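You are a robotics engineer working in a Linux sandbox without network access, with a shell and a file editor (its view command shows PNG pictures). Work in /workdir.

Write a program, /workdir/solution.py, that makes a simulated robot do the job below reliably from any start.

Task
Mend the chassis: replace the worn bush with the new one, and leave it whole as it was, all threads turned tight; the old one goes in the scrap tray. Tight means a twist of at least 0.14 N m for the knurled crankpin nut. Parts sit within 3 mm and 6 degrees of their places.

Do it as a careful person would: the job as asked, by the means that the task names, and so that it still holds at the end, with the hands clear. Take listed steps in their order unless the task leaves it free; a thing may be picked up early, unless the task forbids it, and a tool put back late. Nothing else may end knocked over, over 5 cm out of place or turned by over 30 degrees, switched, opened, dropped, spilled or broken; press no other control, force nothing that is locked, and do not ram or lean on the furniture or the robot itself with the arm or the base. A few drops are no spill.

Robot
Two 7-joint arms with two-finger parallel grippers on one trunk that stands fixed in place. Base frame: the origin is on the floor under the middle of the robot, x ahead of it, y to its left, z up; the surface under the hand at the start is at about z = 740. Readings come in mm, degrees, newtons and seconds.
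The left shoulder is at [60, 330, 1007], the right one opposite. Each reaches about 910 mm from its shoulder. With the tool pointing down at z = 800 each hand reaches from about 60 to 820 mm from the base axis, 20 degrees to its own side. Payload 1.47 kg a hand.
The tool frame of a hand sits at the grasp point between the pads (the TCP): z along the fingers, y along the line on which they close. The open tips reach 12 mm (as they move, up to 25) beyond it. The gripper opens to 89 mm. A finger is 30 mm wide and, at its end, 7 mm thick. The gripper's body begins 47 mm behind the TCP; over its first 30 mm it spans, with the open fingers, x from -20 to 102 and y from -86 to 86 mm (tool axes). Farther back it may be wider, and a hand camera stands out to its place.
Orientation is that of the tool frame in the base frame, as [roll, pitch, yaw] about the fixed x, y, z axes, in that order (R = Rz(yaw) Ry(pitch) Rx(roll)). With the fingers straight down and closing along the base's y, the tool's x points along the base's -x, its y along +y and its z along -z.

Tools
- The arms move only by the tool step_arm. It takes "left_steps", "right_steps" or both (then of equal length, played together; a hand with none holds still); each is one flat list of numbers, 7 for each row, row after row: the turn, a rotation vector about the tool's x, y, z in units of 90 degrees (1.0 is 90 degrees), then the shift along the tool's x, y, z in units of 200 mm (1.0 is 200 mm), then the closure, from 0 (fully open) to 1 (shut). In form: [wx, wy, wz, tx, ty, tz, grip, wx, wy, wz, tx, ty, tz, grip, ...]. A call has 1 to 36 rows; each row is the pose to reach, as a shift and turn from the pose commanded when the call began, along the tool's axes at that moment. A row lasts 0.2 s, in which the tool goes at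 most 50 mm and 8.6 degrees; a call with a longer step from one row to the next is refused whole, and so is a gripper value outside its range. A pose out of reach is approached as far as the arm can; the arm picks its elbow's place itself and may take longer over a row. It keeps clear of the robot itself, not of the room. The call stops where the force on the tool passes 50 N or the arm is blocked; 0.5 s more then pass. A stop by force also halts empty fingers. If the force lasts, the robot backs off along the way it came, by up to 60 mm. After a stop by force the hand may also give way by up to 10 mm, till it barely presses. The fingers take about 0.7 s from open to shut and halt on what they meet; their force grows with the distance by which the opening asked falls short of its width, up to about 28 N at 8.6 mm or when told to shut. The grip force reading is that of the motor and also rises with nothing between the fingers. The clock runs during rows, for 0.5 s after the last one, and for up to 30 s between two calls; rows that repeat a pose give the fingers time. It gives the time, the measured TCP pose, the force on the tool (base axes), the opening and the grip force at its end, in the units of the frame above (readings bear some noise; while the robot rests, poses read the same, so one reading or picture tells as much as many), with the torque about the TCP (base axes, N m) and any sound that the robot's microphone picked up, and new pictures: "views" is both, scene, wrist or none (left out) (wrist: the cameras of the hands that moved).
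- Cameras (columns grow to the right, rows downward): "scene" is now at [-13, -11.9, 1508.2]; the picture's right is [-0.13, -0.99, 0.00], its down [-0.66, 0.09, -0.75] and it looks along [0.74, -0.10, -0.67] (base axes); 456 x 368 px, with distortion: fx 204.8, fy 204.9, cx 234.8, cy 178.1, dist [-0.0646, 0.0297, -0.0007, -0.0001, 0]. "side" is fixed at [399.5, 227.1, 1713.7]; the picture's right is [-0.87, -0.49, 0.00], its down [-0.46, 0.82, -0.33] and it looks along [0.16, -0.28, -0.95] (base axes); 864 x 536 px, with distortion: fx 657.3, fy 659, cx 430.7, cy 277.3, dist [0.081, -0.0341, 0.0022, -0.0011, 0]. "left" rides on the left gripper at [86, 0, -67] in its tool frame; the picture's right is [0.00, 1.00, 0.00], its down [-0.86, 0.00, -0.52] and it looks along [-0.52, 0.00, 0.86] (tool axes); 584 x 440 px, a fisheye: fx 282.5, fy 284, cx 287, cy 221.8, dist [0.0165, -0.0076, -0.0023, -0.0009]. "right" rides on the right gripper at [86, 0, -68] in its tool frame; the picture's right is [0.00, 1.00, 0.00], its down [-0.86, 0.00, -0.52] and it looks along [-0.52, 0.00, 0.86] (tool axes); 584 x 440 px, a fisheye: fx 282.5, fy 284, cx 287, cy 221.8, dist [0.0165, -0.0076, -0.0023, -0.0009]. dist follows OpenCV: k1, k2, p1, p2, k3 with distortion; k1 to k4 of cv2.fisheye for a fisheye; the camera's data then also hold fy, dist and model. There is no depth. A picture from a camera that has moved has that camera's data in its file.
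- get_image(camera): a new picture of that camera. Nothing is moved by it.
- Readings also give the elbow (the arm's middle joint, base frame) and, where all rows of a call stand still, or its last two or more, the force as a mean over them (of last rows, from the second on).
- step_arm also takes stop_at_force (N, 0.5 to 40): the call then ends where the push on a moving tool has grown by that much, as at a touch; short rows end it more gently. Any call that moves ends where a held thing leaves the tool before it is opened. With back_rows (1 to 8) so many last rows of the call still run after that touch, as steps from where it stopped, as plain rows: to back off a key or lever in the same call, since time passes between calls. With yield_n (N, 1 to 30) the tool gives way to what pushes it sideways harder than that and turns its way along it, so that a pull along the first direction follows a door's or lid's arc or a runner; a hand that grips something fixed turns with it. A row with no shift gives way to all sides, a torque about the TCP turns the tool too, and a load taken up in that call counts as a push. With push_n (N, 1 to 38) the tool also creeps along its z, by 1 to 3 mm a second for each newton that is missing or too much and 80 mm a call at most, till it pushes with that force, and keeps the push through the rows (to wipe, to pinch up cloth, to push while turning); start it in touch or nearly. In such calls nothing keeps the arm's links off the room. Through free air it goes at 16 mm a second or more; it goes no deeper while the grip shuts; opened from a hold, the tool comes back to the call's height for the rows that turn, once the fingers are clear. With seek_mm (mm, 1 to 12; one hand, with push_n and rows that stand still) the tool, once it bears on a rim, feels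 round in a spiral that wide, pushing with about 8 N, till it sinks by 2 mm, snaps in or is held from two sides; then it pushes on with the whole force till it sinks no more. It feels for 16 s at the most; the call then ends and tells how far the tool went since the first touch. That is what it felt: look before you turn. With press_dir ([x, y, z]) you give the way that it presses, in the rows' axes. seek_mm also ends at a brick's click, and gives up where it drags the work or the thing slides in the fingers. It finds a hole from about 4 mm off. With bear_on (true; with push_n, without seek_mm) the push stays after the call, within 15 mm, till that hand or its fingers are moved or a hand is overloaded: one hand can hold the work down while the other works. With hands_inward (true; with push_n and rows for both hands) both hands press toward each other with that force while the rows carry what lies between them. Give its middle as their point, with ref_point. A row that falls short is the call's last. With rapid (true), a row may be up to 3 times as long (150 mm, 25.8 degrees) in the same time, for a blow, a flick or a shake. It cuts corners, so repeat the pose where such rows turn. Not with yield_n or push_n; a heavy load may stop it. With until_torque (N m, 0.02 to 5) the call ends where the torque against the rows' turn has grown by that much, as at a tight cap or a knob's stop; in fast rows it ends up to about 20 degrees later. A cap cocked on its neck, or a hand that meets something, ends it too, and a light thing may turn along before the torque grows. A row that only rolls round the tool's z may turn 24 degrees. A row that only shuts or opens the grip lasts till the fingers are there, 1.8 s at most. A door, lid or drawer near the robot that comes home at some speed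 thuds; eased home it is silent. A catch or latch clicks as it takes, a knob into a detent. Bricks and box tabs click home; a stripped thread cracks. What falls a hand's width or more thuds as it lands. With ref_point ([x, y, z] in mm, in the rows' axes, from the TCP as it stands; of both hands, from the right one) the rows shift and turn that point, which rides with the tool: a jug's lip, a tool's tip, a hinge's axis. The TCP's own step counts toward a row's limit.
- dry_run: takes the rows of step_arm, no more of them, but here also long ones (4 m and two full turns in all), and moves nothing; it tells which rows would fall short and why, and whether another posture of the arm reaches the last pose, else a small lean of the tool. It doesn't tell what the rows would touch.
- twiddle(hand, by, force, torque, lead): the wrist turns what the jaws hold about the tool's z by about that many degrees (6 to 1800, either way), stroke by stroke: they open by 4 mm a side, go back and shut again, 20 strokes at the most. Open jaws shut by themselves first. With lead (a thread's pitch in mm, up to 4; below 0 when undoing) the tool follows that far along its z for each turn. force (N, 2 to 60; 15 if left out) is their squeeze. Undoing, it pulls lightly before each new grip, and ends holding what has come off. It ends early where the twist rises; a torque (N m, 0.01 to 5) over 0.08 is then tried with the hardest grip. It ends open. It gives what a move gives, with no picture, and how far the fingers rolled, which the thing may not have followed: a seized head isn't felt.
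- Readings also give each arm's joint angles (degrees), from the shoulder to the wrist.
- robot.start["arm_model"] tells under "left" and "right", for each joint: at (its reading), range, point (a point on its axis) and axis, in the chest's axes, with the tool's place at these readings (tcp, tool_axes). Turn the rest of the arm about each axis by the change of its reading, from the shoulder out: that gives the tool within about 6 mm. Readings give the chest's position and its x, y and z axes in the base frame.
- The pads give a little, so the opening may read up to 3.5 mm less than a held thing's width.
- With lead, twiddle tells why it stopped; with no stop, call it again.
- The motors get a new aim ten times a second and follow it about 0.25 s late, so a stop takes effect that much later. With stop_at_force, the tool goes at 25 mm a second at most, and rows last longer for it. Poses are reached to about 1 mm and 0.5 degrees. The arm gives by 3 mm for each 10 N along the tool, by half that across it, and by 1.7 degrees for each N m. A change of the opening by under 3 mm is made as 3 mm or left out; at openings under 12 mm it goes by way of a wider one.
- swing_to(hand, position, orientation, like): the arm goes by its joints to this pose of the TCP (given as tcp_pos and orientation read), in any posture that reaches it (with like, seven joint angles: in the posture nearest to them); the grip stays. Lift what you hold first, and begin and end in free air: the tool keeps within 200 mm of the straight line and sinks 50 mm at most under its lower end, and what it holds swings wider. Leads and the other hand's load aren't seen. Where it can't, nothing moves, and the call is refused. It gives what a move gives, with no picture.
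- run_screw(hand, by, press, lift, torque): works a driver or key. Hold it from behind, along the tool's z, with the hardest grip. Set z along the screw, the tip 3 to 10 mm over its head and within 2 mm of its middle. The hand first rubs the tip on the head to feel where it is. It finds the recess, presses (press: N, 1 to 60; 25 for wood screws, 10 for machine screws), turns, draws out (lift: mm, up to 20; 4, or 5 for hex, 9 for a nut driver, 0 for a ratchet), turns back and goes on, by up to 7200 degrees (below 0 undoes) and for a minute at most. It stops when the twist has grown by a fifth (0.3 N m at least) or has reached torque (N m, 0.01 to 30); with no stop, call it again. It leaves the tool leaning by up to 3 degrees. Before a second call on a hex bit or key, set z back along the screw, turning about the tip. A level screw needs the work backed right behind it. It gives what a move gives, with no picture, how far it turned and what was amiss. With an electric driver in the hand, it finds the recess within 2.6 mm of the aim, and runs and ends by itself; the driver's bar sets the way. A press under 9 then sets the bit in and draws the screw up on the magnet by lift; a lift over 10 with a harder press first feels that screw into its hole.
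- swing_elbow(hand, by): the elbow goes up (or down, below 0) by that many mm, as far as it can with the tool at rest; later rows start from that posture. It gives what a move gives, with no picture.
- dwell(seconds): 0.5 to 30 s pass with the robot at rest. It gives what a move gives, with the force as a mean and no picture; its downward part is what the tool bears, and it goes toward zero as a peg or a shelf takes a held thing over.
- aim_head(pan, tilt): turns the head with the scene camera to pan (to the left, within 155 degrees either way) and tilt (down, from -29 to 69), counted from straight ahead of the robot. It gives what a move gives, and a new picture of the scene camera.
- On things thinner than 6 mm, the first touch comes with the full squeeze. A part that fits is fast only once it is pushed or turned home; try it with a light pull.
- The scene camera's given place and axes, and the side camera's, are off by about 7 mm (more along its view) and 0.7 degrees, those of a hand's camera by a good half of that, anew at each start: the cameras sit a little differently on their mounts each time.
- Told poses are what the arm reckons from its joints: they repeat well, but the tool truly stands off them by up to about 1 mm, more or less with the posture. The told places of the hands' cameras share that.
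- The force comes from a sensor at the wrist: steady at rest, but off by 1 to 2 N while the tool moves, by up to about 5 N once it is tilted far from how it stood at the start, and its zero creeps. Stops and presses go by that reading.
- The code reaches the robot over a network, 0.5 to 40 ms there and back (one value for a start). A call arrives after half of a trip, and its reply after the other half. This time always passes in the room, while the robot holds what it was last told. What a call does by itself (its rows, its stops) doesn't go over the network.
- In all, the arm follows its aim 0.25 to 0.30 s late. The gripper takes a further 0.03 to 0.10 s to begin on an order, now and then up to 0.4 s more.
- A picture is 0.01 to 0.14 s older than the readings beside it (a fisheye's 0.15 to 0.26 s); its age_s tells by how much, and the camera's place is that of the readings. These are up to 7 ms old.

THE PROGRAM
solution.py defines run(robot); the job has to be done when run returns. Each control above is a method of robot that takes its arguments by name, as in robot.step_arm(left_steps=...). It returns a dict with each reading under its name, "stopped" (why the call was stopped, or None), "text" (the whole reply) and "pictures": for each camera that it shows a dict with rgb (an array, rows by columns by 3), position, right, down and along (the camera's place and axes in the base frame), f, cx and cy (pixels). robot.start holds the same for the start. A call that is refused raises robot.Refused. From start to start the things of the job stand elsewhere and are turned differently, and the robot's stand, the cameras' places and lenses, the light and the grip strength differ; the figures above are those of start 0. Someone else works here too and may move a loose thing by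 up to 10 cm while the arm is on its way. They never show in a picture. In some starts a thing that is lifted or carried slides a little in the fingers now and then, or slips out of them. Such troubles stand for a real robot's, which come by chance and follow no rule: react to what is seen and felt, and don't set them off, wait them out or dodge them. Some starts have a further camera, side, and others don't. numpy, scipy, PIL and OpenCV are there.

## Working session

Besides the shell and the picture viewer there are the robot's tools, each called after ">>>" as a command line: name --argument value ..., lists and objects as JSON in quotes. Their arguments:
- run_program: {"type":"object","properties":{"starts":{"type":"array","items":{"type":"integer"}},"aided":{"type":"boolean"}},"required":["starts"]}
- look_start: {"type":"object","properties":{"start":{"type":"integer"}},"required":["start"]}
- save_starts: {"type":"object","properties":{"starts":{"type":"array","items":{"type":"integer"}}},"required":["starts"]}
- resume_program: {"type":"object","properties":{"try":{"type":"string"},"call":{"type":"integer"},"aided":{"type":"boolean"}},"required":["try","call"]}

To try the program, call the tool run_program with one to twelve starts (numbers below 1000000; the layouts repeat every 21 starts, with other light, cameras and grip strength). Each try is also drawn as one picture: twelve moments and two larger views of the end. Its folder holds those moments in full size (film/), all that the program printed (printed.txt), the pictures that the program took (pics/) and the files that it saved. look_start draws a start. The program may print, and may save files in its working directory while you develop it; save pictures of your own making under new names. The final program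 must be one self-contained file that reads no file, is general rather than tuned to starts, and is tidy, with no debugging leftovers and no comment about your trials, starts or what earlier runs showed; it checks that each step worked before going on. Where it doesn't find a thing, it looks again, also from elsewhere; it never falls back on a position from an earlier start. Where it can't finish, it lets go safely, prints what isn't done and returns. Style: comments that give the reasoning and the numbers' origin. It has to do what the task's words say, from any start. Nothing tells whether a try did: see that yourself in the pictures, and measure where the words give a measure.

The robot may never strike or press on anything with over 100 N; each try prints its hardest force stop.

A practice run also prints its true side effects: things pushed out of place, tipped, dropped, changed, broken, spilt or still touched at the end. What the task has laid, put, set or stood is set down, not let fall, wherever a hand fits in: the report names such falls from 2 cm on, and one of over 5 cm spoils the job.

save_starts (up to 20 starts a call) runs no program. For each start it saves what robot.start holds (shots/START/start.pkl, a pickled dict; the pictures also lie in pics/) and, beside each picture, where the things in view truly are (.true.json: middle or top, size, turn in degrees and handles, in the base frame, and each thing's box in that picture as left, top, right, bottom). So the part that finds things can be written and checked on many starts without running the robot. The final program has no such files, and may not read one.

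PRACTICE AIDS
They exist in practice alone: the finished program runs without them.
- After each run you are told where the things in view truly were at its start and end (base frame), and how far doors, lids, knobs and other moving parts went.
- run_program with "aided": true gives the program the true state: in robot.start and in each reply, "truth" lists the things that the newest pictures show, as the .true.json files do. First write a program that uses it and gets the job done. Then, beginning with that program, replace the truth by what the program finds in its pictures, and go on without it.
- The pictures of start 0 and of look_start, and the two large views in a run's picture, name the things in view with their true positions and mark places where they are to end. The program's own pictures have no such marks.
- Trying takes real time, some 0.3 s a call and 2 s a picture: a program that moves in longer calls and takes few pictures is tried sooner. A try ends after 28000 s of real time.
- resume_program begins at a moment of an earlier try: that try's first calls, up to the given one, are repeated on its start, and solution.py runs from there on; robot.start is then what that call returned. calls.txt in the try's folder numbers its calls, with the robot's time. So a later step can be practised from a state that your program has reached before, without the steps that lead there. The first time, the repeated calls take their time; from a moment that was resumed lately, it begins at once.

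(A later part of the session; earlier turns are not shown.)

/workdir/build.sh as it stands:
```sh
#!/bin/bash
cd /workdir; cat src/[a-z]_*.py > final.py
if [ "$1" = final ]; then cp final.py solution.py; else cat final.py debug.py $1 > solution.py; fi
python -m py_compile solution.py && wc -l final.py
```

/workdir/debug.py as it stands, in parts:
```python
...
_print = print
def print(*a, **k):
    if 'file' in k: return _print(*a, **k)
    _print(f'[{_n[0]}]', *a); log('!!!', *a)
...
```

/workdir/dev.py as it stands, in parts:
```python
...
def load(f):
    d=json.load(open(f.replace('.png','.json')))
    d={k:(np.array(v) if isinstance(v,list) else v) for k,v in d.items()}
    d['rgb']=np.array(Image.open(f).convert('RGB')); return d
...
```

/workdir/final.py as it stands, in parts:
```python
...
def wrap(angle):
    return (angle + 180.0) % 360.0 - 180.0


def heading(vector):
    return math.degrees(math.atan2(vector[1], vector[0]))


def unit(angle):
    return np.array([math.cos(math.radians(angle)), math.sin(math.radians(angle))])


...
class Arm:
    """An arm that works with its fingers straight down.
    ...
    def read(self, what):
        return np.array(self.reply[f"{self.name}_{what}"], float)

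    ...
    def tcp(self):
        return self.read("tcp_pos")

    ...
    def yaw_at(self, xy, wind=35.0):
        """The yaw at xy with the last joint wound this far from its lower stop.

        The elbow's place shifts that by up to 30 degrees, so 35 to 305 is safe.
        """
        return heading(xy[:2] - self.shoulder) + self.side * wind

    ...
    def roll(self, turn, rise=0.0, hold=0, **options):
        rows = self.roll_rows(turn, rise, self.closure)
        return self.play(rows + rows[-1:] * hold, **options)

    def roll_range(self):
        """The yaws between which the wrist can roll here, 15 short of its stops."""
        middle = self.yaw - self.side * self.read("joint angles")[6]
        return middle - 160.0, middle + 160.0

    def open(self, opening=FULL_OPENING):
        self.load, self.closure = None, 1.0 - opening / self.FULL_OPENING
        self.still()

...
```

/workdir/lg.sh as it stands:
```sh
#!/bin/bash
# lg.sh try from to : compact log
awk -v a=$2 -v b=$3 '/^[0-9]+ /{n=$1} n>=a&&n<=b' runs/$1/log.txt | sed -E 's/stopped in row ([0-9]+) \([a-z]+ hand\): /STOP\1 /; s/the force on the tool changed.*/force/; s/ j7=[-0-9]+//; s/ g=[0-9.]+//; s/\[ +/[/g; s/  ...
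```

```bash
cd /workdir && cat runs/013_start13/printed.txt | cut -c1-200; for s in $(seq 0 19); do python - <<E
import pickle
s=pickle.load(open('shots/$s/start.pkl','rb'))
print($s, s['left_tcp_pos'], s['left_joint angles'], '|', s['right_tcp_pos'], s['right_joint angles'], s['chest position'])
E
done
```

```text
start 256.5 left [659.4 130.2 874.8] [-179.9    0.1 -163.5] [ 155.   -65.6 -101.8   77.2  -63.6   84.7 -115.1] [ 328.   397.9 1118.1] aside=149 None ["left joints allow a turn about the tool's z of: [
start 256.5 right [ 340.3 -309.4 1000.6] [180.   -0.2 149.3] [  17.6  -40.   -10.6  145.    -6.9   74.8 -138. ] [ -79.1 -383.9 1265. ] aside=-44 None ["left joints allow a turn about the tool's z of: 
swing 258.0 left [660.1 130.8 874.7] [-179.9    0.1 -163.4] [ 171.5  -42.8 -141.5   80.   -27.5   66.5 -129.9] [ 291.   331.  1193.9] aside=74 None ['left hand out of reach, approached as far as the a
swing 258.8 left [659.6 130.2 874.5] [-179.9    0.1 -163.5] [ 171.5  -42.8 -141.3   80.1  -27.6   66.5 -129.9] [ 292.   332.2 1194. ] aside=75 None ['left hand out of reach, approached as far as the a
swing 259.7 right [ 340.3 -309.5 1000.6] [180.   -0.2 149.2] [  17.6  -40.   -10.6  145.    -6.9   74.8 -138. ] [ -79.1 -383.9 1265. ] aside=-44 None ['right hand out of reach, approached as far as th
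still 260.4 left [659.6 130.2 874.5] [-179.9    0.1 -163.5] [ 171.5  -42.8 -141.3   80.1  -27.6   66.5 -129.9] [ 292.   332.2 1194. ] aside=75 None ["left joints allow a turn about the tool's z of: [5
rest 263.0 left [ 340.1  309.2 1000.7] [-179.9    0.3 -149.2] [ 144.5   47.1 -150.1  144.5   21.9   79.1 -167.6] [ -74.2  201.8 1239.8] aside=-138 None ["left joints allow a turn about the tool's z of
out 265.7 left [658.3 130.9 896.8] [ 179.9   -0.4 -163.4] [ 166.5  -45.2 -131.8   77.5  -33.5   72.3 -127.1] [ 295.   345.9 1189. ] aside=89 None ["left joints allow a turn about the tool's z of: [50.
roll 268.7 left [658.5 131.  897.3] [-179.4   -0.2  106.8] [ 167.7  -44.5 -133.8   77.1  -31.9   72.2  142.3] [ 294.   342.1 1189.9] aside=85 None ["left joints allow a turn about the tool's z of: [33
roll 271.7 left [658.9 131.1 898. ] [ 179.8   -0.4 -163.5] [ 155.5  -66.   -98.5   74.5  -64.3   89.1 -115.6] [ 328.  395. 1119.] aside=146 None ["left joints allow a turn about the tool's z of: [60.0
in 274.3 left [450.   49.7 899.2] [-179.8    0.3  -90.5] [140.8 -45.5 -90.8 117.4 -49.4  70.9 -19.8] [ 256.1  422.1 1212. ] aside=189 None ["left joints allow a turn about the tool's z of: [160.0, -22
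in 275.2 left [449.8  50.  820.3] [179.6  -0.2 -91.2] [ 145.7  -50.5 -101.2  120.7  -57.6   62.9  -16.9] [ 280.8  419.1 1186.1] aside=201 None ["left joints allow a turn about the tool's z of: [160.0,
out 277.8 left [659.2 128.8 900.6] [ 180.    -0.1 -163.7] [ 156.   -63.9 -100.9   74.6  -61.9   87.4 -116.4] [ 324.9  392.1 1127. ] aside=143 None ["left joints allow a turn about the tool's z of: [60
swing 279.3 left [659.1 129.5 901.6] [ 180.     0.  -163.6] [ 173.6  -40.3 -143.8   78.   -24.2   69.4 -131.9] [ 284.1  323.9 1203. ] aside=65 None ['left hand out of reach, approached as far as the a
rest 281.8 left [338.9 310.2 997.7] [-179.6    0.5 -149. ] [ 145.6   47.2 -150.9  145.4   21.6   78.2 -167.1] [ -76.9  204.9 1240. ] aside=-134 None ["left joints allow a turn about the tool's z of: [
out 284.4 left [658.9 129.1 897.5] [ 180.    -0.4 -163.6] [ 166.6  -45.3 -131.7   77.2  -33.6   72.4 -127.1] [ 296.1  346.1 1188. ] aside=90 None ["left joints allow a turn about the tool's z of: [50.
roll 287.3 left [658.8 129.2 897.9] [-179.6   -0.1  106.6] [ 168.2  -44.1 -134.5   77.3  -31.3   71.8  141.9] [ 293.1  339.8 1192. ] aside=83 None ["left joints allow a turn about the tool's z of: [33
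roll 290.3 left [658.1 129.7 897.7] [ 179.9   -0.2 -163.7] [ 155.4  -65.4  -99.1   75.1  -63.8   88.4 -115.6] [ 327.   395.1 1120.8] aside=147 None ["left joints allow a turn about the tool's z of: [6
in 292.8 left [451.   49.4 900.7] [180.    0.2 -90.8] [141.1 -46.2 -90.6 116.8 -49.8  71.6 -20. ] [ 258.   422.  1208.9] aside=190 None ["left joints allow a turn about the tool's z of: [160.0, -220.0
in 294.0 left [449.4  48.2 819.7] [179.9  -0.3 -90.9] [ 146.   -50.  -101.5  120.9  -57.6   62.3  -16.4] [ 280.   417.2 1187.3] aside=200 None ["left joints allow a turn about the tool's z of: [160.0,
out 296.5 left [659.3 130.4 899.6] [ 179.9   -0.2 -163.5] [ 155.9  -63.8 -101.1   74.7  -61.7   87.3 -116.2] [ 325.   392.  1127.2] aside=143 None ["left joints allow a turn about the tool's z of: [60
swing 298.0 left [659.4 130.9 900.3] [ 179.8    0.  -163.3] [ 174.3  -40.1 -145.1   78.1  -23.3   69.1 -132.2] [ 283.1  322.  1204.2] aside=63 None ['left hand out of reach, approached as far as the a
0 [437.2, 151.0, 1059.8] [40.3, -12.3, -13.3, 114.4, -2.8, 77.7, -152.1] | [409.9, -215.4, 1039.4] [78.9, -35.2, -46.8, 125.1, -25.2, 81.5, -138.2] [-0.1, -0.0, 1007.0]
1 [416.4, 201.6, 1016.4] [38.1, -19.9, -15.9, 128.0, -5.7, 71.4, -155.1] | [424.3, -185.7, 1047.8] [82.7, -28.8, -49.0, 120.1, -21.7, 80.4, -138.7] [0.1, -0.1, 1007.1]
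2 [417.0, 333.5, 1018.2] [-58.6, -36.6, 45.7, 130.0, 25.8, 78.7, 155.3] | [450.5, -106.5, 1052.3] [31.1, -5.8, -1.2, 109.3, -0.2, 76.5, -150.1] [-0.1, -0.0, 1007.0]
3 [450.9, 218.5, 1014.7] [54.3, -16.8, -34.2, 123.1, -9.9, 71.1, -155.5] | [421.1, -192.4, 1065.3] [81.7, -29.7, -47.3, 118.1, -21.6, 83.6, -139.0] [-0.1, -0.1, 1007.0]
4 [344.9, 185.8, 1123.8] [72.0, -36.0, -29.6, 117.7, -16.9, 94.3, -133.9] | [376.5, -107.8, 1085.7] [56.6, -18.7, -17.8, 115.4, -5.7, 82.6, -139.6] [-0.2, -0.0, 1006.9]
5 [434.4, 160.6, 1067.1] [39.8, -13.7, -13.6, 114.4, -3.2, 78.9, -152.7] | [350.4, -173.9, 1114.2] [63.7, -31.7, -24.7, 118.6, -12.7, 90.7, -138.0] [-0.1, 0.1, 1007.2]
6 [437.6, 250.8, 1058.6] [67.8, -27.7, -44.6, 119.5, -19.2, 81.4, -150.4] | [422.9, -187.3, 1050.2] [82.6, -29.2, -48.7, 119.9, -21.7, 81.0, -138.8] [-0.1, -0.2, 1007.0]
7 [370.7, 125.2, 1071.2] [61.0, -22.7, -22.4, 120.3, -8.6, 81.0, -138.4] | [346.1, -183.2, 1106.4] [62.4, -33.7, -24.3, 121.3, -13.2, 90.0, -138.2] [0.0, 0.1, 1007.0]
8 [418.8, 287.1, 1048.9] [67.3, -36.4, -45.4, 124.5, -25.2, 83.6, -148.9] | [474.3, -134.1, 1028.0] [21.3, -4.0, 3.8, 111.3, 0.3, 72.7, -155.0] [0.0, -0.1, 1006.8]
9 [386.4, 253.5, 1063.8] [81.3, -47.8, -45.1, 125.3, -31.5, 91.9, -133.9] | [446.9, -120.3, 1023.0] [41.5, -7.6, -12.3, 115.8, -1.7, 71.6, -150.2] [0.0, 0.1, 1006.8]
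10 [389.3, 249.9, 1123.7] [77.1, -39.5, -40.6, 114.3, -24.6, 97.0, -139.5] | [452.9, -95.8, 1030.0] [26.4, -4.2, 4.2, 111.2, 0.3, 73.0, -149.5] [-0.0, 0.1, 1007.0]
11 [559.4, 301.2, 1020.2] [112.4, -45.8, -81.4, 99.9, -45.1, 89.2, -144.4] | [366.8, -136.9, 1088.8] [59.4, -24.3, -21.3, 118.7, -8.7, 84.2, -139.3] [-0.0, 0.1, 1006.9]
12 [422.8, 189.2, 1073.7] [38.5, -18.1, -14.4, 117.2, -4.6, 80.3, -154.5] | [414.9, -205.9, 1090.0] [80.0, -31.6, -44.9, 115.5, -21.7, 88.1, -139.6] [0.1, 0.1, 1007.0]
13 [336.5, 199.8, 1122.3] [67.8, -38.0, -27.1, 119.9, -16.4, 94.8, -135.6] | [463.0, -652.7, 1094.3] [-20.0, 8.5, -20.8, 86.3, 3.0, 85.7, 139.1] [0.0, -0.1, 1007.1]
14 [338.8, 196.3, 1118.4] [60.4, -35.5, -23.0, 120.5, -13.1, 92.7, -139.2] | [430.6, -168.5, 1035.5] [82.6, -24.3, -49.7, 120.1, -18.7, 76.9, -140.1] [0.0, -0.1, 1007.1]
15 [397.9, 236.1, 1058.8] [82.1, -42.9, -46.6, 124.1, -29.7, 88.7, -134.8] | [383.5, -81.7, 1122.3] [42.7, -13.0, -4.4, 105.1, -1.1, 87.7, -141.5] [-0.2, 0.1, 1007.0]
16 [335.1, 203.4, 1124.4] [65.6, -38.0, -25.9, 119.9, -15.7, 94.9, -136.7] | [441.9, -139.1, 1022.4] [84.3, -16.9, -51.4, 118.2, -14.0, 73.0, -141.7] [0.1, 0.1, 1007.2]
17 [290.3, 657.8, 1124.1] [-51.8, -14.1, -2.6, 105.8, -0.6, 88.2, 125.8] | [509.3, -81.8, 1055.8] [8.1, 7.1, 22.5, 94.4, -2.8, 79.0, -149.1] [-0.0, -0.1, 1006.9]
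18 [387.6, 253.2, 1064.5] [81.4, -47.3, -45.1, 125.1, -31.7, 91.9, -134.1] | [443.2, -131.2, 1042.8] [60.1, -10.8, -29.7, 114.4, -5.7, 75.0, -147.8] [-0.0, -0.1, 1007.2]
19 [412.7, 282.9, 1032.0] [67.1, -37.7, -45.4, 128.1, -26.2, 81.4, -147.6] | [388.2, -52.9, 1060.4] [35.9, -9.8, 3.8, 112.1, 0.7, 77.6, -140.5] [-0.0, 0.1, 1007.2]
```

```bash
cd /workdir && cat > x1.py <<'E'

def run(robot):
    arms = [Arm(robot, "left"), Arm(robot, "right")]
    def show(t, a):
        r = a.reply
        e = a.read("elbow"); d = unit(heading(a.tcp[:2] - a.shoulder))
        off = (e[:2] - a.shoulder) @ [-d[1], d[0]]
        _print(t, r['time_s'], a.name[0], a.tcp.round(), a.read('joint angles').round(), e.round(), f"aside={off:.0f}", r['stopped'], [l[:100] for l in r['text'].split('\n') if 'joints allow' not in l and not l.startswith(('left_','right_','chest','head pan','time_s'))])
    def rest(a):
        p = np.array([570., 360 * a.side, 1020]); yaw = a.yaw_at(p)
        a.reply = robot.swing_to(hand=a.name, position=p.tolist(), orientation=[180, 0, wrap(yaw + 180)], like=[0, 10, 0, 100, 0, 80, -145]); show('rest', a)
    for a in arms:
        show('start', a); rest(a)
    for a in arms:
        def go(t, x, y, z, yaw=None):
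            p = np.array([x, y * a.side, z], float); a.go(p, a.yaw_at(p) if yaw is None else yaw); show(t, a)
        go('pin', 659, 130, 900)
        for i in range(3):
            lo, hi = a.roll_range()[::a.side]
            a.roll(lo - a.yaw); show('lo', a)
            a.roll(hi - a.yaw); show('hi', a)
        go('park', 510, 270, 880, a.yaw - 20 * a.side)
        go('park', 510, 270, 800, a.yaw)
        go('park', 510, 270, 880, a.yaw)
        go('rod', 659, 30, 900, 90 * a.side)
        go('rodp', 450, 50, 900, 90 * a.side)
        go('rodp', 450, 50, 820, 90 * a.side)
        go('rodp', 450, 50, 900, 90 * a.side)
        go('pin', 659, 130, 900)
        go('new', 430, 271, 880)
        go('new', 430, 271, 800)
        go('new', 430, 271, 880)
        go('pin', 659, 130, 900)
        go('up', 630, 130, 1000)
        rest(a)
E
./build.sh x1.py
```

```text
1049 final.py
```

>>> run_program --starts '[5,11,13,17]' --aided true

```text
start 5: the program ran to its end; ended at 95 s after 44 calls; force stops 0; side effects: none; picture: runs/014_start5/film.png
truly, at the start (base frame, mm): new bush middle [488.0, 258.0, 747.0], turned 28.0 degrees; crankpin bush middle [609.0, -170.0, 808.0], turned -90.0 degrees; short coupling rod middle [609.0, -70.0, 810.0], turned -90.0 degrees; knurled crankpin nut middle [609.0, 30.0, 822.0], turned -90.0 degrees; knurled crankpin nut middle [609.0, -170.0, 822.0], turned -90.0 degrees; worn bush middle [609.0, 30.0, 808.0], turned -90.0 degrees; tray top [521.0, -371.0, 744.0], turned -65.0 degrees; scrap tray middle [521.0, -371.0, 754.0], turned -65.0 degrees
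truly, at the end (base frame, mm): new bush middle [488.0, 258.0, 747.0], turned 28.0 degrees; crankpin bush middle [609.0, -170.0, 808.0], turned -90.0 degrees; short coupling rod middle [609.0, -70.0, 810.0], turned -90.0 degrees; knurled crankpin nut middle [609.0, 30.0, 822.0], turned -90.0 degrees; knurled crankpin nut middle [609.0, -170.0, 822.0], turned -90.0 degrees; worn bush middle [609.0, 30.0, 808.0], turned -90.0 degrees; tray top [521.0, -371.0, 744.0], turned -65.0 degrees; scrap tray middle [521.0, -371.0, 754.0], turned -65.0 degrees; fire bar middle [395.0, -687.0, 764.0], turned 0.0 degrees
 None []
up 48.0 l [ 629.  130. 1000.] [  23.   26.   -5.   77.    2.   77. -146.] [ 222.  266. 1248.] aside=-7 None []
rest 50.0 l [ 571.  360. 1020.] [  -2.    6.   -1.  100.    0.   73. -145.] [ 145.  334. 1292.] aside=-1 None []
pin 52.1 r [ 658. -129.  901.] [  13.   35.    8.   79.   -6.   66. -142.] [ 265. -276. 1216.] aside=-14 None []
lo 52.9 r [ 658. -129.  901.] [  10.   36.   12.   79.   -8.   67. -159.] [ 268. -282. 1215.] aside=-21 None []
hi 56.2 r [ 658. -130.  901.] [ 47.  42. -43.  78.  29.  71. 142.] [ 239. -188. 1198.] aside=78 None []
lo 59.6 r [ 658. -130.  900.] [  12.   35.    9.   80.   -6.   66. -142.] [ 264. -277. 1217.] aside=-15 None []
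hi 62.9 r [ 658. -130.  901.] [ 49.  43. -46.  78.  32.  71. 159.] [ 237. -182. 1195.] aside=84 None []
lo 66.3 r [ 657. -129.  900.] [  12.   35.    9.   80.   -5.   66. -141.] [ 264. -277. 1217.] aside=-15 None []
hi 69.8 r [ 658. -129.  901.] [ 49.  44. -46.  78.  32.  72. 161.] [ 238. -181. 1193.] aside=84 None []
park 71.7 r [ 510. -271.  880.] [ 70.   8. -63. 128.   9.  49. 140.] [ 125. -289. 1294.] aside=32 None []
park 72.8 r [ 510. -271.  800.] [ 59.  21. -52. 130.  27.  40. 127.] [ 165. -233. 1268.] aside=83 None []
park 74.0 r [ 510. -269.  880.] [ 70.   7. -63. 128.   9.  48. 140.] [ 125. -289. 1295.] aside=32 None []
rod 80.3 r [659. -30. 899.] [ 32.  46.  -9.  62.   6.  73. -66.] [ 273. -207. 1175.] aside=15 None []
rodp 82.2 r [450. -50. 900.] [ 44.   6.  -9. 121.   1.  52. -56.] [ 125. -278. 1293.] aside=4 None []
rodp 83.2 r [450. -50. 820.] [ 43.  14.  -8. 125.   3.  40. -57.] [ 155. -251. 1278.] aside=9 None []
rodp 84.1 r [450. -50. 900.] [ 43.   6.  -7. 121.   1.  53. -55.] [ 126. -278. 1292.] aside=4 None []
pin 86.9 r [ 660. -131.  899.] [  22.   35.   -5.   79.    3.   66. -147.] [ 259. -255. 1216.] aside=8 None []
new 89.0 r [ 429. -272.  879.] [  18.  -11.   -9.  145.   -2.   46. -144.] [  56. -340. 1304.] aside=-9 None []
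new 89.9 r [ 431. -271.  800.] [  18.    1.   -9.  148.    0.   32. -145.] [ 115. -321. 1299.] aside=0 None []
new 90.9 r [ 430. -271.  880.] [  18.  -11.   -8.  144.   -3.   46. -142.] [  56. -339. 1304.] aside=-8 None []
pin 92.8 r [ 658. -128.  898.] [  23.   35.   -6.   79.    4.   66. -147.] [ 258. -253. 1215.] aside=10 None []
up 94.0 r [ 631. -131. 1000.] [  23.   26.   -4.   76.    2.   77. -146.] [ 225. -266. 1246.] aside=6 None []
rest 95.4 r [ 570. -361. 1020.] [  -1.    6.   -3.  100.    0.   73. -145.] [ 145. -334. 1292.] aside=1 None []

start 11: the program ran to its end; ended at 102 s after 44 calls; force stops 0; side effects: none; picture: runs/014_start11/film.png
truly, at the start (base frame, mm): new bush middle [560.0, 259.0, 747.0], turned 90.0 degrees; crankpin bush middle [659.0, -20.0, 808.0], turned -90.0 degrees; short coupling rod middle [659.0, 80.0, 810.0], turned -90.0 degrees; knurled crankpin nut middle [659.0, 180.0, 822.0], turned -90.0 degrees; knurled crankpin nut middle [659.0, -20.0, 822.0], turned -90.0 degrees; worn bush middle [659.0, 180.0, 808.0], turned -90.0 degrees; tray top [590.0, -198.0, 744.0], turned -52.0 degrees; scrap tray middle [590.0, -198.0, 754.0], turned -52.0 degrees; chassis leaflet middle [938.0, 206.0, 873.0], turned -89.0 degrees
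truly, at the end (base frame, mm): new bush middle [560.0, 259.0, 747.0], turned 90.0 degrees; crankpin bush middle [659.0, -20.0, 808.0], turned -90.0 degrees; short coupling rod middle [659.0, 80.0, 810.0], turned -90.0 degrees; knurled crankpin nut middle [659.0, 180.0, 822.0], turned -90.0 degrees; knurled crankpin nut middle [659.0, -20.0, 822.0], turned -90.0 degrees; worn bush middle [659.0, 180.0, 808.0], turned -90.0 degrees; tray top [590.0, -198.0, 744.0], turned -52.0 degrees; scrap tray middle [590.0, -198.0, 754.0], turned -52.0 degrees; fire bar middle [445.0, -537.0, 764.0], turned 0.0 degrees; fire bar middle [445.0, -570.0, 764.0], turned 0.0 degrees; fire bar middle [445.0, -603.0, 764.0], turned 0.0 degrees; fire bar middle [445.0, -636.0, 764.0], turned 0.0 degrees; fire bar middle [445.0, -669.0, 764.0], turned 0.0 degrees; chassis leaflet middle [938.0, 206.0, 873.0], turned -89.0 degrees
e []
up 52.9 l [ 630.  130. 1000.] [  24.   26.   -6.   76.    2.   77. -146.] [ 225.  264. 1246.] aside=-8 None []
rest 54.2 l [ 570.  361. 1020.] [  -2.    6.   -1.  100.    0.   73. -145.] [ 145.  335. 1292.] aside=0 None []
pin 57.0 r [ 659. -130.  900.] [  12.   35.    9.   79.   -6.   66. -142.] [ 265. -278. 1217.] aside=-16 None []
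lo 57.7 r [ 659. -129.  901.] [  10.   35.   12.   79.   -8.   66. -159.] [ 267. -284. 1216.] aside=-22 None []
hi 61.2 r [ 659. -130.  900.] [ 48.  43. -44.  78.  30.  71. 141.] [ 238. -185. 1196.] aside=81 None []
lo 64.5 r [ 659. -130.  901.] [  12.   35.    9.   79.   -6.   66. -141.] [ 266. -278. 1216.] aside=-16 None []
hi 68.7 r [ 658. -129.  901.] [ 49.  44. -46.  78.  31.  71. 160.] [ 237. -181. 1194.] aside=85 None []
lo 72.0 r [ 658. -130.  900.] [  12.   35.    9.   80.   -6.   66. -140.] [ 264. -278. 1217.] aside=-15 None []
hi 75.3 r [ 659. -129.  900.] [ 50.  44. -48.  78.  33.  71. 160.] [ 236. -178. 1192.] aside=88 None []
park 77.3 r [ 510. -271.  880.] [ 68.   8. -62. 127.   9.  50. 139.] [ 127. -287. 1294.] aside=34 None []
park 78.6 r [ 510. -271.  800.] [ 59.  20. -51. 131.  26.  39. 127.] [ 164. -237. 1270.] aside=79 None []
park 79.6 r [ 511. -269.  880.] [ 71.   8. -64. 128.   9.  48. 139.] [ 125. -286. 1294.] aside=35 None []
rod 86.1 r [660. -31. 899.] [ 32.  46. -10.  62.   8.  73. -67.] [ 274. -207. 1173.] aside=15 None []
rodp 88.0 r [450. -50. 900.] [ 43.   6.  -7. 121.   1.  53. -55.] [ 126. -278. 1292.] aside=4 None []
rodp 89.1 r [450. -50. 820.] [ 46.  15. -10. 125.   4.  40. -58.] [ 154. -247. 1277.] aside=13 None []
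rodp 90.3 r [450. -50. 901.] [ 46.   6. -10. 121.   1.  53. -55.] [ 125. -277. 1293.] aside=5 None []
pin 92.8 r [ 659. -130.  900.] [  23.   35.   -6.   79.    4.   66. -147.] [ 257. -253. 1216.] aside=11 None []
new 94.8 r [ 428. -270.  878.] [  19.  -12.  -10.  145.   -2.   46. -143.] [  55. -341. 1304.] aside=-10 None []
new 95.7 r [ 431. -272.  801.] [  19.    0.  -10.  148.   -0.   32. -145.] [ 114. -321. 1300.] aside=0 None []
new 96.7 r [ 429. -270.  879.] [  19.  -11.   -9.  144.   -3.   47. -143.] [  58. -340. 1304.] aside=-9 None []
pin 98.6 r [ 660. -131.  900.] [  23.   35.   -6.   79.    4.   66. -147.] [ 258. -253. 1216.] aside=11 None []
up 100.6 r [ 630. -129. 1000.] [  23.   26.   -5.   76.    2.   77. -147.] [ 225. -265. 1246.] aside=6 None []
rest 101.8 r [ 570. -361. 1019.] [  -2.    6.   -2.  101.    0.   73. -145.] [ 144. -334. 1293.] aside=1 None []

start 13: the program ran to its end; ended at 100 s after 44 calls; force stops 0; side effects: none; picture: runs/014_start13/film.png
truly, at the start (base frame, mm): new bush middle [707.0, 363.0, 747.0], turned 107.0 degrees; crankpin bush middle [659.0, -70.0, 808.0], turned -90.0 degrees; short coupling rod middle [659.0, 30.0, 810.0], turned -90.0 degrees; knurled crankpin nut middle [659.0, 130.0, 822.0], turned -90.0 degrees; knurled crankpin nut middle [659.0, -70.0, 822.0], turned -90.0 degrees; worn bush middle [659.0, 130.0, 808.0], turned -90.0 degrees; tray top [647.0, -264.0, 744.0], turned -74.0 degrees; fire bar middle [445.0, -653.0, 764.0], turned 0.0 degrees; fire bar middle [445.0, -620.0, 764.0], turned 0.0 degrees; fire bar middle [445.0, -686.0, 764.0], turned 0.0 degrees; fire bar middle [445.0, -587.0, 764.0], turned 0.0 degrees; fire bar middle [445.0, -719.0, 764.0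], turned 0.0 degrees; ashpan middle [452.0, -855.0, 765.0], turned -90.0 degrees
truly, at the end (base frame, mm): new bush middle [707.0, 363.0, 747.0], turned 107.0 degrees; crankpin bush middle [659.0, -70.0, 808.0], turned -90.0 degrees; short coupling rod middle [659.0, 30.0, 810.0], turned -90.0 degrees; knurled crankpin nut middle [659.0, 130.0, 822.0], turned -90.0 degrees; knurled crankpin nut middle [659.0, -70.0, 822.0], turned -90.0 degrees; worn bush middle [659.0, 130.0, 808.0], turned -90.0 degrees; tray top [647.0, -264.0, 744.0], turned -74.0 degrees; scrap tray middle [647.0, -264.0, 754.0], turned -74.0 degrees; fire bar middle [445.0, -587.0, 764.0], turned 0.0 degrees; fire bar middle [445.0, -620.0, 764.0], turned 0.0 degrees; fire bar middle [445.0, -653.0, 764.0], turned 0.0 degrees; fire bar middle [445.0, -686.0, 764.0], turned 0.0 degrees
 None []
up 54.1 l [630. 130. 999.] [  23.   26.   -5.   77.    2.   77. -146.] [ 224.  265. 1247.] aside=-7 None []
rest 55.4 l [ 570.  361. 1020.] [  -2.    6.   -1.  101.    0.   73. -145.] [ 144.  335. 1292.] aside=0 None []
pin 57.3 r [ 659. -128.  902.] [  12.   35.    9.   79.   -5.   66. -142.] [ 265. -277. 1216.] aside=-15 None []
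lo 58.1 r [ 658. -129.  901.] [  10.   36.   12.   79.   -8.   66. -159.] [ 267. -283. 1216.] aside=-21 None []
hi 61.4 r [ 658. -130.  901.] [ 48.  42. -43.  79.  29.  70. 141.] [ 238. -188. 1199.] aside=78 None []
lo 64.8 r [ 658. -128.  902.] [  12.   35.    9.   80.   -5.   66. -141.] [ 264. -277. 1217.] aside=-15 None []
hi 68.3 r [ 658. -129.  901.] [ 50.  44. -46.  78.  32.  71. 159.] [ 237. -181. 1194.] aside=85 None []
lo 71.6 r [ 659. -129.  901.] [  13.   35.    8.   79.   -5.   66. -140.] [ 264. -277. 1217.] aside=-15 None []
hi 75.0 r [ 659. -130.  902.] [ 50.  44. -47.  78.  33.  72. 160.] [ 237. -180. 1193.] aside=86 None []
park 76.9 r [ 510. -272.  880.] [ 68.   8. -62. 128.   9.  49. 140.] [ 127. -288. 1294.] aside=33 None []
park 78.0 r [ 511. -269.  800.] [ 60.  21. -52. 130.  27.  39. 127.] [ 164. -232. 1268.] aside=83 None []
park 78.9 r [ 511. -269.  880.] [ 71.   8. -64. 128.   9.  48. 140.] [ 125. -288. 1294.] aside=33 None []
rod 85.3 r [659. -32. 898.] [ 32.  46. -10.  62.   7.  73. -67.] [ 273. -206. 1173.] aside=16 None []
rodp 87.2 r [450. -50. 900.] [ 43.   6.  -7. 121.   1.  53. -55.] [ 126. -278. 1293.] aside=4 None []
rodp 88.3 r [450. -50. 819.] [ 46.  15. -10. 125.   4.  40. -58.] [ 154. -248. 1277.] aside=12 None []
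rodp 89.5 r [450. -50. 900.] [ 46.   6. -10. 121.   1.  52. -55.] [ 124. -277. 1293.] aside=5 None []
pin 92.0 r [ 660. -129.  899.] [  23.   36.   -6.   78.    4.   66. -147.] [ 259. -252. 1215.] aside=11 None []
new 94.0 r [ 429. -272.  880.] [  19.  -11.  -10.  144.   -2.   47. -143.] [  56. -341. 1304.] aside=-10 None []
new 95.0 r [ 429. -271.  800.] [  19.    0.  -10.  148.    0.   32. -145.] [ 114. -321. 1300.] aside=1 None []
new 95.9 r [ 430. -270.  880.] [  19.  -11.  -10.  144.   -2.   47. -143.] [  57. -340. 1304.] aside=-9 None []
pin 97.8 r [ 660. -130.  899.] [  23.   36.   -6.   79.    4.   66. -147.] [ 258. -252. 1215.] aside=11 None []
up 99.0 r [ 629. -131. 1000.] [  23.   26.   -5.   77.    2.   77. -147.] [ 223. -266. 1248.] aside=6 None []
rest 100.3 r [ 570. -361. 1020.] [  -1.    6.   -3.  101.    0.   73. -145.] [ 143. -334. 1293.] aside=1 None []

start 17: the program ran to its end; ended at 104 s after 44 calls; force stops 0; side effects: none; picture: runs/014_start17/film.png
truly, at the start (base frame, mm): new bush middle [664.0, 380.0, 747.0], turned -138.0 degrees; crankpin bush middle [659.0, 30.0, 808.0], turned -90.0 degrees; short coupling rod middle [659.0, 130.0, 810.0], turned -90.0 degrees; knurled crankpin nut middle [659.0, 230.0, 822.0], turned -90.0 degrees; knurled crankpin nut middle [659.0, 30.0, 822.0], turned -90.0 degrees; worn bush middle [659.0, 230.0, 808.0], turned -90.0 degrees; tray top [530.0, -180.0, 744.0], turned -91.0 degrees; scrap tray middle [530.0, -180.0, 754.0], turned -91.0 degrees
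truly, at the end (base frame, mm): new bush middle [664.0, 380.0, 747.0], turned -138.0 degrees; crankpin bush middle [659.0, 30.0, 808.0], turned -90.0 degrees; short coupling rod middle [659.0, 130.0, 810.0], turned -90.0 degrees; knurled crankpin nut middle [659.0, 230.0, 822.0], turned -90.0 degrees; knurled crankpin nut middle [659.0, 30.0, 822.0], turned -90.0 degrees; worn bush middle [659.0, 230.0, 808.0], turned -90.0 degrees; tray top [530.0, -180.0, 744.0], turned -91.0 degrees; fire bar middle [445.0, -487.0, 764.0], turned 0.0 degrees; fire bar middle [445.0, -520.0, 764.0], turned 0.0 degrees; scrap tray middle [530.0, -180.0, 754.0], turned -91.0 degrees; fire bar middle [445.0, -553.0, 764.0], turned 0.0 degrees; fire bar middle [445.0, -586.0, 764.0], turned 0.0 degrees; fire bar middle [445.0, -619.0, 764.0], turned 0.0 degrees; chassis leaflet middle [899.0, 193.0, 873.0], turned -100.0 degrees
one []
up 55.6 l [ 629.  130. 1000.] [  22.   26.   -3.   77.    1.   77. -146.] [ 224.  268. 1248.] aside=-4 None []
rest 57.0 l [ 569.  361. 1022.] [  -1.    6.   -2.  101.    0.   73. -145.] [ 143.  334. 1293.] aside=-1 None []
pin 59.8 r [ 660. -132.  901.] [   8.   36.   15.   78.  -10.   67. -140.] [ 271. -288. 1213.] aside=-26 None []
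lo 61.3 r [ 659. -131.  900.] [   5.   37.   19.   79.  -12.   67. -158.] [ 272. -294. 1213.] aside=-33 None []
hi 64.9 r [ 659. -132.  900.] [ 44.  40. -37.  78.  25.  69. 141.] [ 242. -199. 1203.] aside=67 None []
lo 68.2 r [ 659. -131.  900.] [   8.   36.   15.   79.  -10.   66. -141.] [ 269. -289. 1215.] aside=-27 None []
hi 71.6 r [ 660. -132.  900.] [ 46.  42. -41.  78.  28.  70. 159.] [ 241. -192. 1199.] aside=74 None []
lo 75.0 r [ 660. -131.  900.] [   6.   36.   17.   79.  -11.   66. -139.] [ 270. -292. 1214.] aside=-30 None []
hi 78.3 r [ 660. -132.  900.] [ 46.  42. -41.  78.  28.  70. 160.] [ 240. -191. 1199.] aside=75 None []
park 80.3 r [ 510. -271.  880.] [ 59.   6. -52. 128.   6.  49. 140.] [ 127. -299. 1295.] aside=22 None []
park 81.6 r [ 510. -270.  800.] [ 52.  18. -44. 131.  21.  38. 130.] [ 167. -252. 1273.] aside=63 None []
park 82.7 r [ 510. -270.  881.] [ 58.   5. -51. 128.   6.  48. 140.] [ 126. -302. 1296.] aside=19 None []
rod 89.1 r [659. -30. 899.] [ 29.  46.  -5.  62.   4.  73. -65.] [ 276. -213. 1175.] aside=8 None []
rodp 91.0 r [449. -50. 899.] [ 38.   6.  -2. 121.  -0.  53. -54.] [ 128. -279. 1292.] aside=2 None []
rodp 92.1 r [450. -50. 820.] [ 41.  14.  -5. 125.   2.  40. -56.] [ 157. -253. 1278.] aside=6 None []
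rodp 93.1 r [450. -50. 900.] [ 40.   6.  -5. 121.   1.  52. -55.] [ 127. -279. 1292.] aside=2 None []
pin 95.7 r [ 659. -130.  901.] [  18.   35.    0.   79.   -0.   66. -145.] [ 261. -264. 1217.] aside=-1 None []
new 97.6 r [ 430. -271.  879.] [  15.  -11.   -6.  145.   -2.   46. -144.] [  56. -336. 1305.] aside=-5 None []
new 98.6 r [ 430. -272.  801.] [  15.    0.   -6.  148.   -0.   32. -145.] [ 114. -321. 1300.] aside=0 None []
new 99.7 r [ 431. -271.  880.] [  15.  -11.   -6.  144.   -2.   46. -144.] [  57. -336. 1305.] aside=-5 None []
pin 101.7 r [ 659. -131.  899.] [  20.   35.   -2.   79.    2.   66. -146.] [ 260. -260. 1216.] aside=3 None []
up 102.8 r [ 630. -130. 1000.] [  20.   26.   -1.   77.    0.   77. -145.] [ 226. -270. 1247.] aside=2 None []
rest 104.1 r [ 570. -362. 1019.] [  -3.    6.   -1.  101.    0.   73. -146.] [ 144. -335. 1292.] aside=0 None []
```

```bash
cd /workdir && for s in 5 11 13 17; do head -4 runs/014_start$s/printed.txt | cut -c1-200; done; sed -n 5,16p runs/014_start5/printed.txt | cut -c1-150
```

```text
start 0.0 l [ 434.  161. 1067.] [  40.  -14.  -14.  114.   -3.   79. -153.] [  53.  352. 1304.] aside=17 None []
rest 1.8 l [ 570.  360. 1020.] [  -3.    6.   -0.  101.    0.   73. -145.] [ 144.  335. 1293.] aside=-0 None []
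start 0.0 r [ 350. -174. 1114.] [  64.  -32.  -25.  119.  -13.   91. -138.] [  29. -441. 1281.] aside=-83 None []
rest 3.8 r [ 570. -360. 1020.] [  -2.    6.   -2.  101.    0.   73. -145.] [ 144. -334. 1292.] aside=1 None []
start 0.0 l [ 559.  301. 1020.] [ 112.  -46.  -81.  100.  -45.   89. -144.] [ 186.  499. 1217.] aside=176 None []
rest 3.1 l [ 570.  360. 1019.] [  -1.    6.   -2.  101.    0.   73. -145.] [ 144.  334. 1293.] aside=-1 None []
start 0.0 r [ 367. -137. 1089.] [  59.  -24.  -21.  119.   -9.   84. -139.] [  38. -405. 1294.] aside=-52 None []
rest 5.2 r [ 570. -360. 1020.] [  -2.    6.   -2.  100.    0.   73. -145.] [ 145. -334. 1292.] aside=1 None []
start 0.0 l [ 336.  200. 1122.] [  68.  -38.  -27.  120.  -16.   95. -136.] [  28.  472. 1267.] aside=115 None []
rest 2.4 l [ 570.  360. 1020.] [  -2.    6.   -1.  101.    0.   73. -145.] [ 145.  334. 1292.] aside=-1 None []
start 0.0 r [ 463. -653. 1094.] [-20.   8. -21.  86.   3.  86. 139.] [ 140. -379. 1290.] aside=12 None []
rest 8.6 r [ 570. -360. 1020.] [  -7.    6.    4.  101.   -1.   73. -144.] [ 145. -337. 1292.] aside=-2 None []
start 0.0 l [ 290.  658. 1124.] [-52. -14.  -3. 106.  -1.  88. 126.] [  45.  316. 1304.] aside=4 None []
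rest 6.1 l [ 570.  360. 1020.] [  -4.    6.    1.  100.   -0.   73. -145.] [ 145.  336. 1292.] aside=1 None []
start 0.0 r [ 509.  -82. 1056.] [   8.    7.   22.   94.   -3.   79. -149.] [ 141. -298. 1292.] aside=-11 None []
rest 8.1 r [ 570. -359. 1020.] [  -9.    6.    6.  101.   -1.   73. -144.] [ 144. -338. 1293.] aside=-4 None []
pin 5.8 l [659. 130. 900.] [  12.   36.   10.   79.   -6.   66. -141.] [ 266.  278. 1216.] aside=16 None []
lo 6.5 l [659. 130. 899.] [   9.   36.   13.   79.   -9.   66. -159.] [ 268.  285. 1215.] aside=23 None []
hi 9.9 l [659. 130. 899.] [ 48.  43. -44.  78.  30.  71. 141.] [ 240.  185. 1195.] aside=-80 None []
lo 13.2 l [659. 129. 900.] [  13.   36.    8.   79.   -6.   66. -141.] [ 266.  276. 1215.] aside=14 None []
hi 16.6 l [658. 131. 900.] [ 49.  44. -46.  78.  32.  72. 159.] [ 238.  180. 1193.] aside=-86 None []
lo 19.9 l [658. 130. 899.] [  11.   35.   10.   79.   -6.   66. -140.] [ 266.  280. 1216.] aside=18 None []
hi 23.4 l [658. 131. 899.] [ 50.  44. -47.  78.  32.  72. 160.] [ 238.  179. 1192.] aside=-87 None []
park 25.3 l [510. 271. 881.] [ 70.   8. -64. 128.   9.  49. 140.] [ 125.  288. 1294.] aside=-33 None []
park 26.4 l [510. 270. 799.] [ 59.  22. -52. 130.  27.  40. 127.] [ 166.  233. 1268.] aside=-82 None []
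park 27.6 l [510. 269. 881.] [ 70.   7. -63. 128.   9.  49. 140.] [ 125.  289. 1295.] aside=-32 None []
rod 33.9 l [659.  31. 901.] [ 32.  45.  -9.  62.   7.  73. -67.] [ 272.  208. 1176.] aside=-14 None []
rodp 35.8 l [450.  50. 899.] [ 45.   6. -10. 122.   2.  52. -55.] [ 125.  278. 1293.] aside=-4 None []
```

```bash
cd /workdir && cut -c1-200 runs/012_start17/printed.txt | head -8; ./lg.sh 012_start17 108 150 170 | grep -v "^ T" | head -70
```

```text
[144] Trouble: the right hand fell short of [390. 229. 875.]: out of reach.
[145] Trouble: the right hand fell short of [390. 229. 875.]: out of reach.
[146] Trouble: the right hand fell short of [390. 229. 875.]: out of reach.
[147] Trouble: the right hand fell short of [390. 229. 875.]: out of reach.
[148] Trouble: the right hand fell short of [390. 229. 875.]: out of reach.
[149] Trouble: the right hand fell short of [390. 229. 875.]: out of reach.
[150] Not done: putting the worn bush in the tray, fitting the new bush, fitting the rod, tightening the left nut, tightening the right nut.
calls 150 real 411
108 247s l go<travel<take n23 p=[659.6 129.9 875.2] yaw=90 F=[-0.5 0.1 -0.1] Mz=0.00 w=39.6 
109 248s l still<open<take n1 p=[660. 130. 874.9] yaw=90 F=[-0.2 0.4 -0.1] Mz=0.00 w=29.5 
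110 248s l still<look<look n1 p=[660. 130. 875.] yaw=90 F=[-0.1 0.3 0. ] Mz=0.00 w=29.5 
 measure rod score=0.53 [659.15, 130.29] z=805.0 turn=89.98
111 250s l go<take<remove_rod n1 p=[659.1 130. 875.1] yaw=90 F=[-0.3 0.2 0.3] Mz=-0.01 w=29.5 
112 253s l feel_to<take<remove_rod n12 p=[659.5 130.4 831.8] yaw=90 F=[0. 0.5 0.1] Mz=0.00 w=29.5 
113 254s l still<shut<take n1 p=[659.5 130.5 831.7] yaw=90 F=[0.1 0.5 0. ] Mz=0.00 w=15.8 
114 257s l feel_to<lift<remove_rod n11 p=[659.4 130.4 860.9] yaw=90 F=[0.1 -0.1 -3.4] Mz=-0.02 w=15.8 
115 258s l go<lift<remove_rod n1 p=[659.3 130.2 875.3] yaw=90 F=[0.4 0. -3. ] Mz=0.00 w=15.8 
116 260s l go<travel<park n5 p=[491. 189.3 874.8] yaw=90 F=[-0.2 0.2 -3. ] Mz=0.00 w=15.8 
117 261s l still<look<look n1 p=[489.7 189.4 874.5] yaw=90 F=[-0.2 0.2 -3.4] Mz=0.00 w=15.8 
 match new bush share=0.95 [660. 372.5] 0
118 263s l go<set_down<park n3 p=[489.7 189.8 784.5] yaw=90 F=[0.1 0. -3.6] Mz=0.00 w=15.8 
119 266s l feel_to<set_down<park n14 p=[490.3 190.3 766.7] yaw=90 F=[-1. 0.5 -0.7] Mz=-0.08 w=15.8 STOP13 force
120 267s l feel_to<set_down<park n5 p=[490.3 190. 766.6] yaw=90 F=[-0.5 0.4 -3.2] Mz=0.01 w=15.8 STOP3 force
121 268s l still<open<set_down n1 p=[490.5 189.9 766.8] yaw=90 F=[-0.2 0.1 0. ] Mz=0.00 w=29.5 
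122 269s l go<set_down<park n3 p=[490.3 189.9 875. ] yaw=90 F=[-0.3 -0.1 0.2] Mz=0.00 w=29.5 
123 271s l go<travel<tell_bushes_apart n9 p=[658.8 229.8 874.8] yaw=26 F=[0. 0.3 -0.2] Mz=-0.01 w=29.5 
124 273s l still<open<tell_bushes_apart n1 p=[658.6 230.3 874.5] yaw=26 F=[-0.6 0.1 0.1] Mz=0.00 w=88.6 
125 274s l still<look<look n1 p=[658.6 230.3 874.5] yaw=26 F=[-0.6 0. 0.1] Mz=0.00 w=88.6 
126 275s l go<travel<tell_bushes_apart n5 p=[659.6 31.4 874. ] yaw=8 F=[0. 0.2 0.7] Mz=0.00 w=88.6 
127 276s l still<open<tell_bushes_apart n1 p=[659.3 31. 873.9] yaw=8 F=[-0.6 0.3 -0.2] Mz=-0.01 w=88.6 
128 277s l still<look<look n1 p=[659.3 31.1 873.9] yaw=8 F=[-0.3 0.2 -0.1] Mz=0.00 w=88.6 
129 278s l go<travel<take n5 p=[659.5 230.5 875.3] yaw=25 F=[-0.7 0.2 0.3] Mz=0.00 w=88.6 
130 280s l still<open<take n1 p=[659.3 230.3 874.9] yaw=25 F=[-0.4 -0.1 -0.1] Mz=0.00 w=34.6 
131 280s l go<take<fetch n1 p=[659.3 230.3 874.9] yaw=25 F=[-0.4 -0.1 -0.1] Mz=0.00 w=34.6 
132 283s l feel_to<take<fetch n12 p=[658.9 230.2 831.9] yaw=25 F=[-0.3 0. 0. ] Mz=-0.01 w=34.6 
133 284s l still<shut<take n1 p=[658.7 230.5 831.7] yaw=26 F=[-0.1 -0.5 0. ] Mz=-0.01 w=20.2 
134 287s l feel_to<lift<fetch n13 p=[658.8 230.2 866. ] yaw=25 F=[-0.3 0.5 -0.7] Mz=0.00 w=20.2 
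135 288s l go<lift<fetch n1 p=[659.4 230.4 873.9] yaw=26 F=[0. 0. -0.2] Mz=0.00 w=20.2 
136 290s l go<travel<park n7 p=[389.9 228.9 875.4] yaw=28 F=[-0.3 0.3 -1. ] Mz=0.01 w=20.2 
137 291s l still<look<look n1 p=[390.1 228.9 875.1] yaw=28 F=[-0.3 0. -0.9] Mz=0.01 w=20.2 
 match rod share=0.58 [490.5 187.4] 92
 match new bush share=0.93 [655. 375.] 0
 match right nut share=0.85 [532.4 -12.5] 0
138 294s l go<set_down<park n3 p=[389.6 229. 789.3] yaw=28 F=[-0.4 -0.1 -0.4] Mz=-0.02 w=20.2 
139 296s l feel_to<set_down<park n15 p=[389.6 229. 770.4] yaw=28 F=[-0.6 0.3 -1. ] Mz=-0.01 w=20.2 STOP12 force
140 297s l feel_to<set_down<park n5 p=[389.7 229.2 770.2] yaw=28 F=[-0.2 0.1 -0.4] Mz=0.00 w=20.2 STOP2 force
141 298s l still<open<set_down n1 p=[389.7 229.2 770.2] yaw=28 F=[-0.4 0. -0.4] Mz=-0.01 w=33.8 
142 300s l go<set_down<park n3 p=[389.6 229.6 875.3] yaw=28 F=[-0.1 0. -0.1] Mz=0.00 w=33.8 
143 301s l go<retire<travel n4 p=[340.4 309.8 1000.7] yaw=41 F=[0.2 0. 0.3] Mz=0.00 w=33.8 
144 304s r go<travel<take n14 p=[388.1 217.6 876.1] yaw=23 F=[0. -0.1 -0.2] Mz=0.00 w=88.9 
 | right hand out of reach, approached as far as the arm can: row 14 (row 14: the arm would meet the other arm; short by 12.0 mm and 1.0 degrees)
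!!! Trouble: the right hand fell short of [390. 229. 875.]: out of reach.
145 305s r go<travel<take n1 p=[388.6 217.1 877.1] yaw=23 F=[-0.1 -0.1 0.2] Mz=0.01 w=88.9 
 | right hand out of reach, approached as far as the arm can: row 1 (row 1: the arm would meet the other arm; short by 12.0 mm and 1.0 degrees)
!!! Trouble: the right hand fell short of [390. 229. 875.]: out of reach.
146 306s r go<travel<take n1 p=[388.6 217. 877.1] yaw=23 F=[-0.1 0.1 0.2] Mz=0.02 w=88.9 
 | right hand out of reach, approached as far as the arm can: row 1 (row 1: the arm would meet the other arm; short by 12.0 mm and 1.0 degrees)
!!! Trouble: the right hand fell short of [390. 229. 875.]: out of reach.
147 307s r go<travel<take n1 p=[388.6 217. 877.1] yaw=23 F=[-0.2 0. 0.1] Mz=0.01 w=88.9 
 | right hand out of reach, approached as far as the arm can: row 1 (row 1: the arm would meet the other arm; short by 12.0 mm and 1.0 degrees)
!!! Trouble: the right hand fell short of [390. 229. 875.]: out of reach.
148 308s r go<travel<take n1 p=[388.6 217. 877.1] yaw=23 F=[-0.3 0. 0.1] Mz=0.01 w=88.9 
 | right hand out of reach, approached as far as the arm can: row 1 (row 1: the arm would meet the other arm; short by 12.0 mm and 1.0 degrees)
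!!! Trouble: the right hand fell short of [390. 229. 875.]: out of reach.
149 309s r go<travel<take n1 p=[388.6 217. 877.1] yaw=23 F=[-0.2 0.1 0.2] Mz=0.02 w=88.9 
 | right hand out of reach, approached as far as the arm can: row 1 (row 1: the arm would meet the other arm; short by 12.0 mm and 1.0 degrees)
!!! Trouble: the right hand fell short of [390. 229. 875.]: out of reach.
150 312s r go<retire<<lambda> n14 p=[340.3 -311. 999.9] yaw=-32 F=[-0.1 0.4 0. ] Mz=0.00 w=88.9 
!!! Not done: putting the worn bush in the tray, fitting the new bush, fitting the rod, tightening the left nut, tightening the right nut.
```

```bash
cd /workdir && python - <<'E'
import json,glob
seen=set()
for f in sorted(glob.glob('shots/*/pics/*.true.json')):
    d=json.load(open(f))
    L=d if isinstance(d,list) else d.get('things',d)
    for t in L:
        if 'leaflet' in t['name'] or (t['name'] not in seen):
            seen.add(t['name']); print(f.split('/')[1], {k:v for k,v in t.items() if k!='box'})
E
```

```text
0 {'name': 'new bush', 'centre': [732.0, 236.0, 747.0], 'size': [44.0, 44.0, 14.0], 'yaw': -63.0, 'tilt': 0, 'foot_top_z': [740.0, 754.0]}
0 {'name': 'crankpin bush', 'centre': [659.0, -120.0, 808.0], 'size': [44.0, 44.0, 14.0], 'yaw': -90.0, 'tilt': 0, 'foot_top_z': [801.0, 815.0]}
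0 {'name': 'short coupling rod', 'centre': [659.0, -20.0, 810.0], 'size': [236.0, 36.0, 10.0], 'yaw': -90.0, 'tilt': 0, 'foot_top_z': [805.0, 815.0]}
0 {'name': 'knurled crankpin nut', 'centre': [659.0, 80.0, 822.0], 'size': [26.0, 26.0, 12.0], 'yaw': -90.0, 'tilt': 0, 'foot_top_z': [816.0, 829.0]}
0 {'name': 'worn bush', 'centre': [659.0, 80.0, 808.0], 'size': [44.0, 44.0, 14.0], 'yaw': -90.0, 'tilt': 0, 'foot_top_z': [801.0, 815.0]}
0 {'name': 'tray', 'top': [521.0, -252.0, 744.0], 'size': [124.0, 94.0], 'yaw': -109.0}
0 {'name': 'scrap tray', 'centre': [521.0, -252.0, 754.0], 'size': [130.0, 100.0, 28.0], 'yaw': -109.0, 'tilt': 0, 'foot_top_z': [740.0, 768.0]}
11 {'name': 'chassis leaflet', 'centre': [938.0, 206.0, 873.0], 'size': [420.0, 193.0, 265.0], 'yaw': -89.0, 'tilt': 0, 'foot_top_z': [740.0, 1005.0]}
11 {'name': 'chassis leaflet', 'centre': [938.0, 206.0, 873.0], 'size': [420.0, 193.0, 265.0], 'yaw': -89.0, 'tilt': 0, 'foot_top_z': [740.0, 1005.0]}
11 {'name': 'chassis leaflet', 'centre': [938.0, 206.0, 873.0], 'size': [420.0, 193.0, 265.0], 'yaw': -89.0, 'tilt': 0, 'foot_top_z': [740.0, 1005.0]}
11 {'name': 'chassis leaflet', 'centre': [938.0, 206.0, 873.0], 'size': [420.0, 193.0, 265.0], 'yaw': -89.0, 'tilt': 0, 'foot_top_z': [740.0, 1005.0]}
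13 {'name': 'fire bar', 'centre': [445.0, -653.0, 764.0], 'size': [170.0, 12.0, 28.0], 'yaw': 0.0, 'tilt': 0, 'foot_top_z': [750.0, 778.0]}
13 {'name': 'ashpan', 'centre': [452.0, -855.0, 765.0], 'size': [162.0, 189.0, 50.0], 'yaw': -90.0, 'tilt': 0, 'foot_top_z': [740.0, 790.0]}
```

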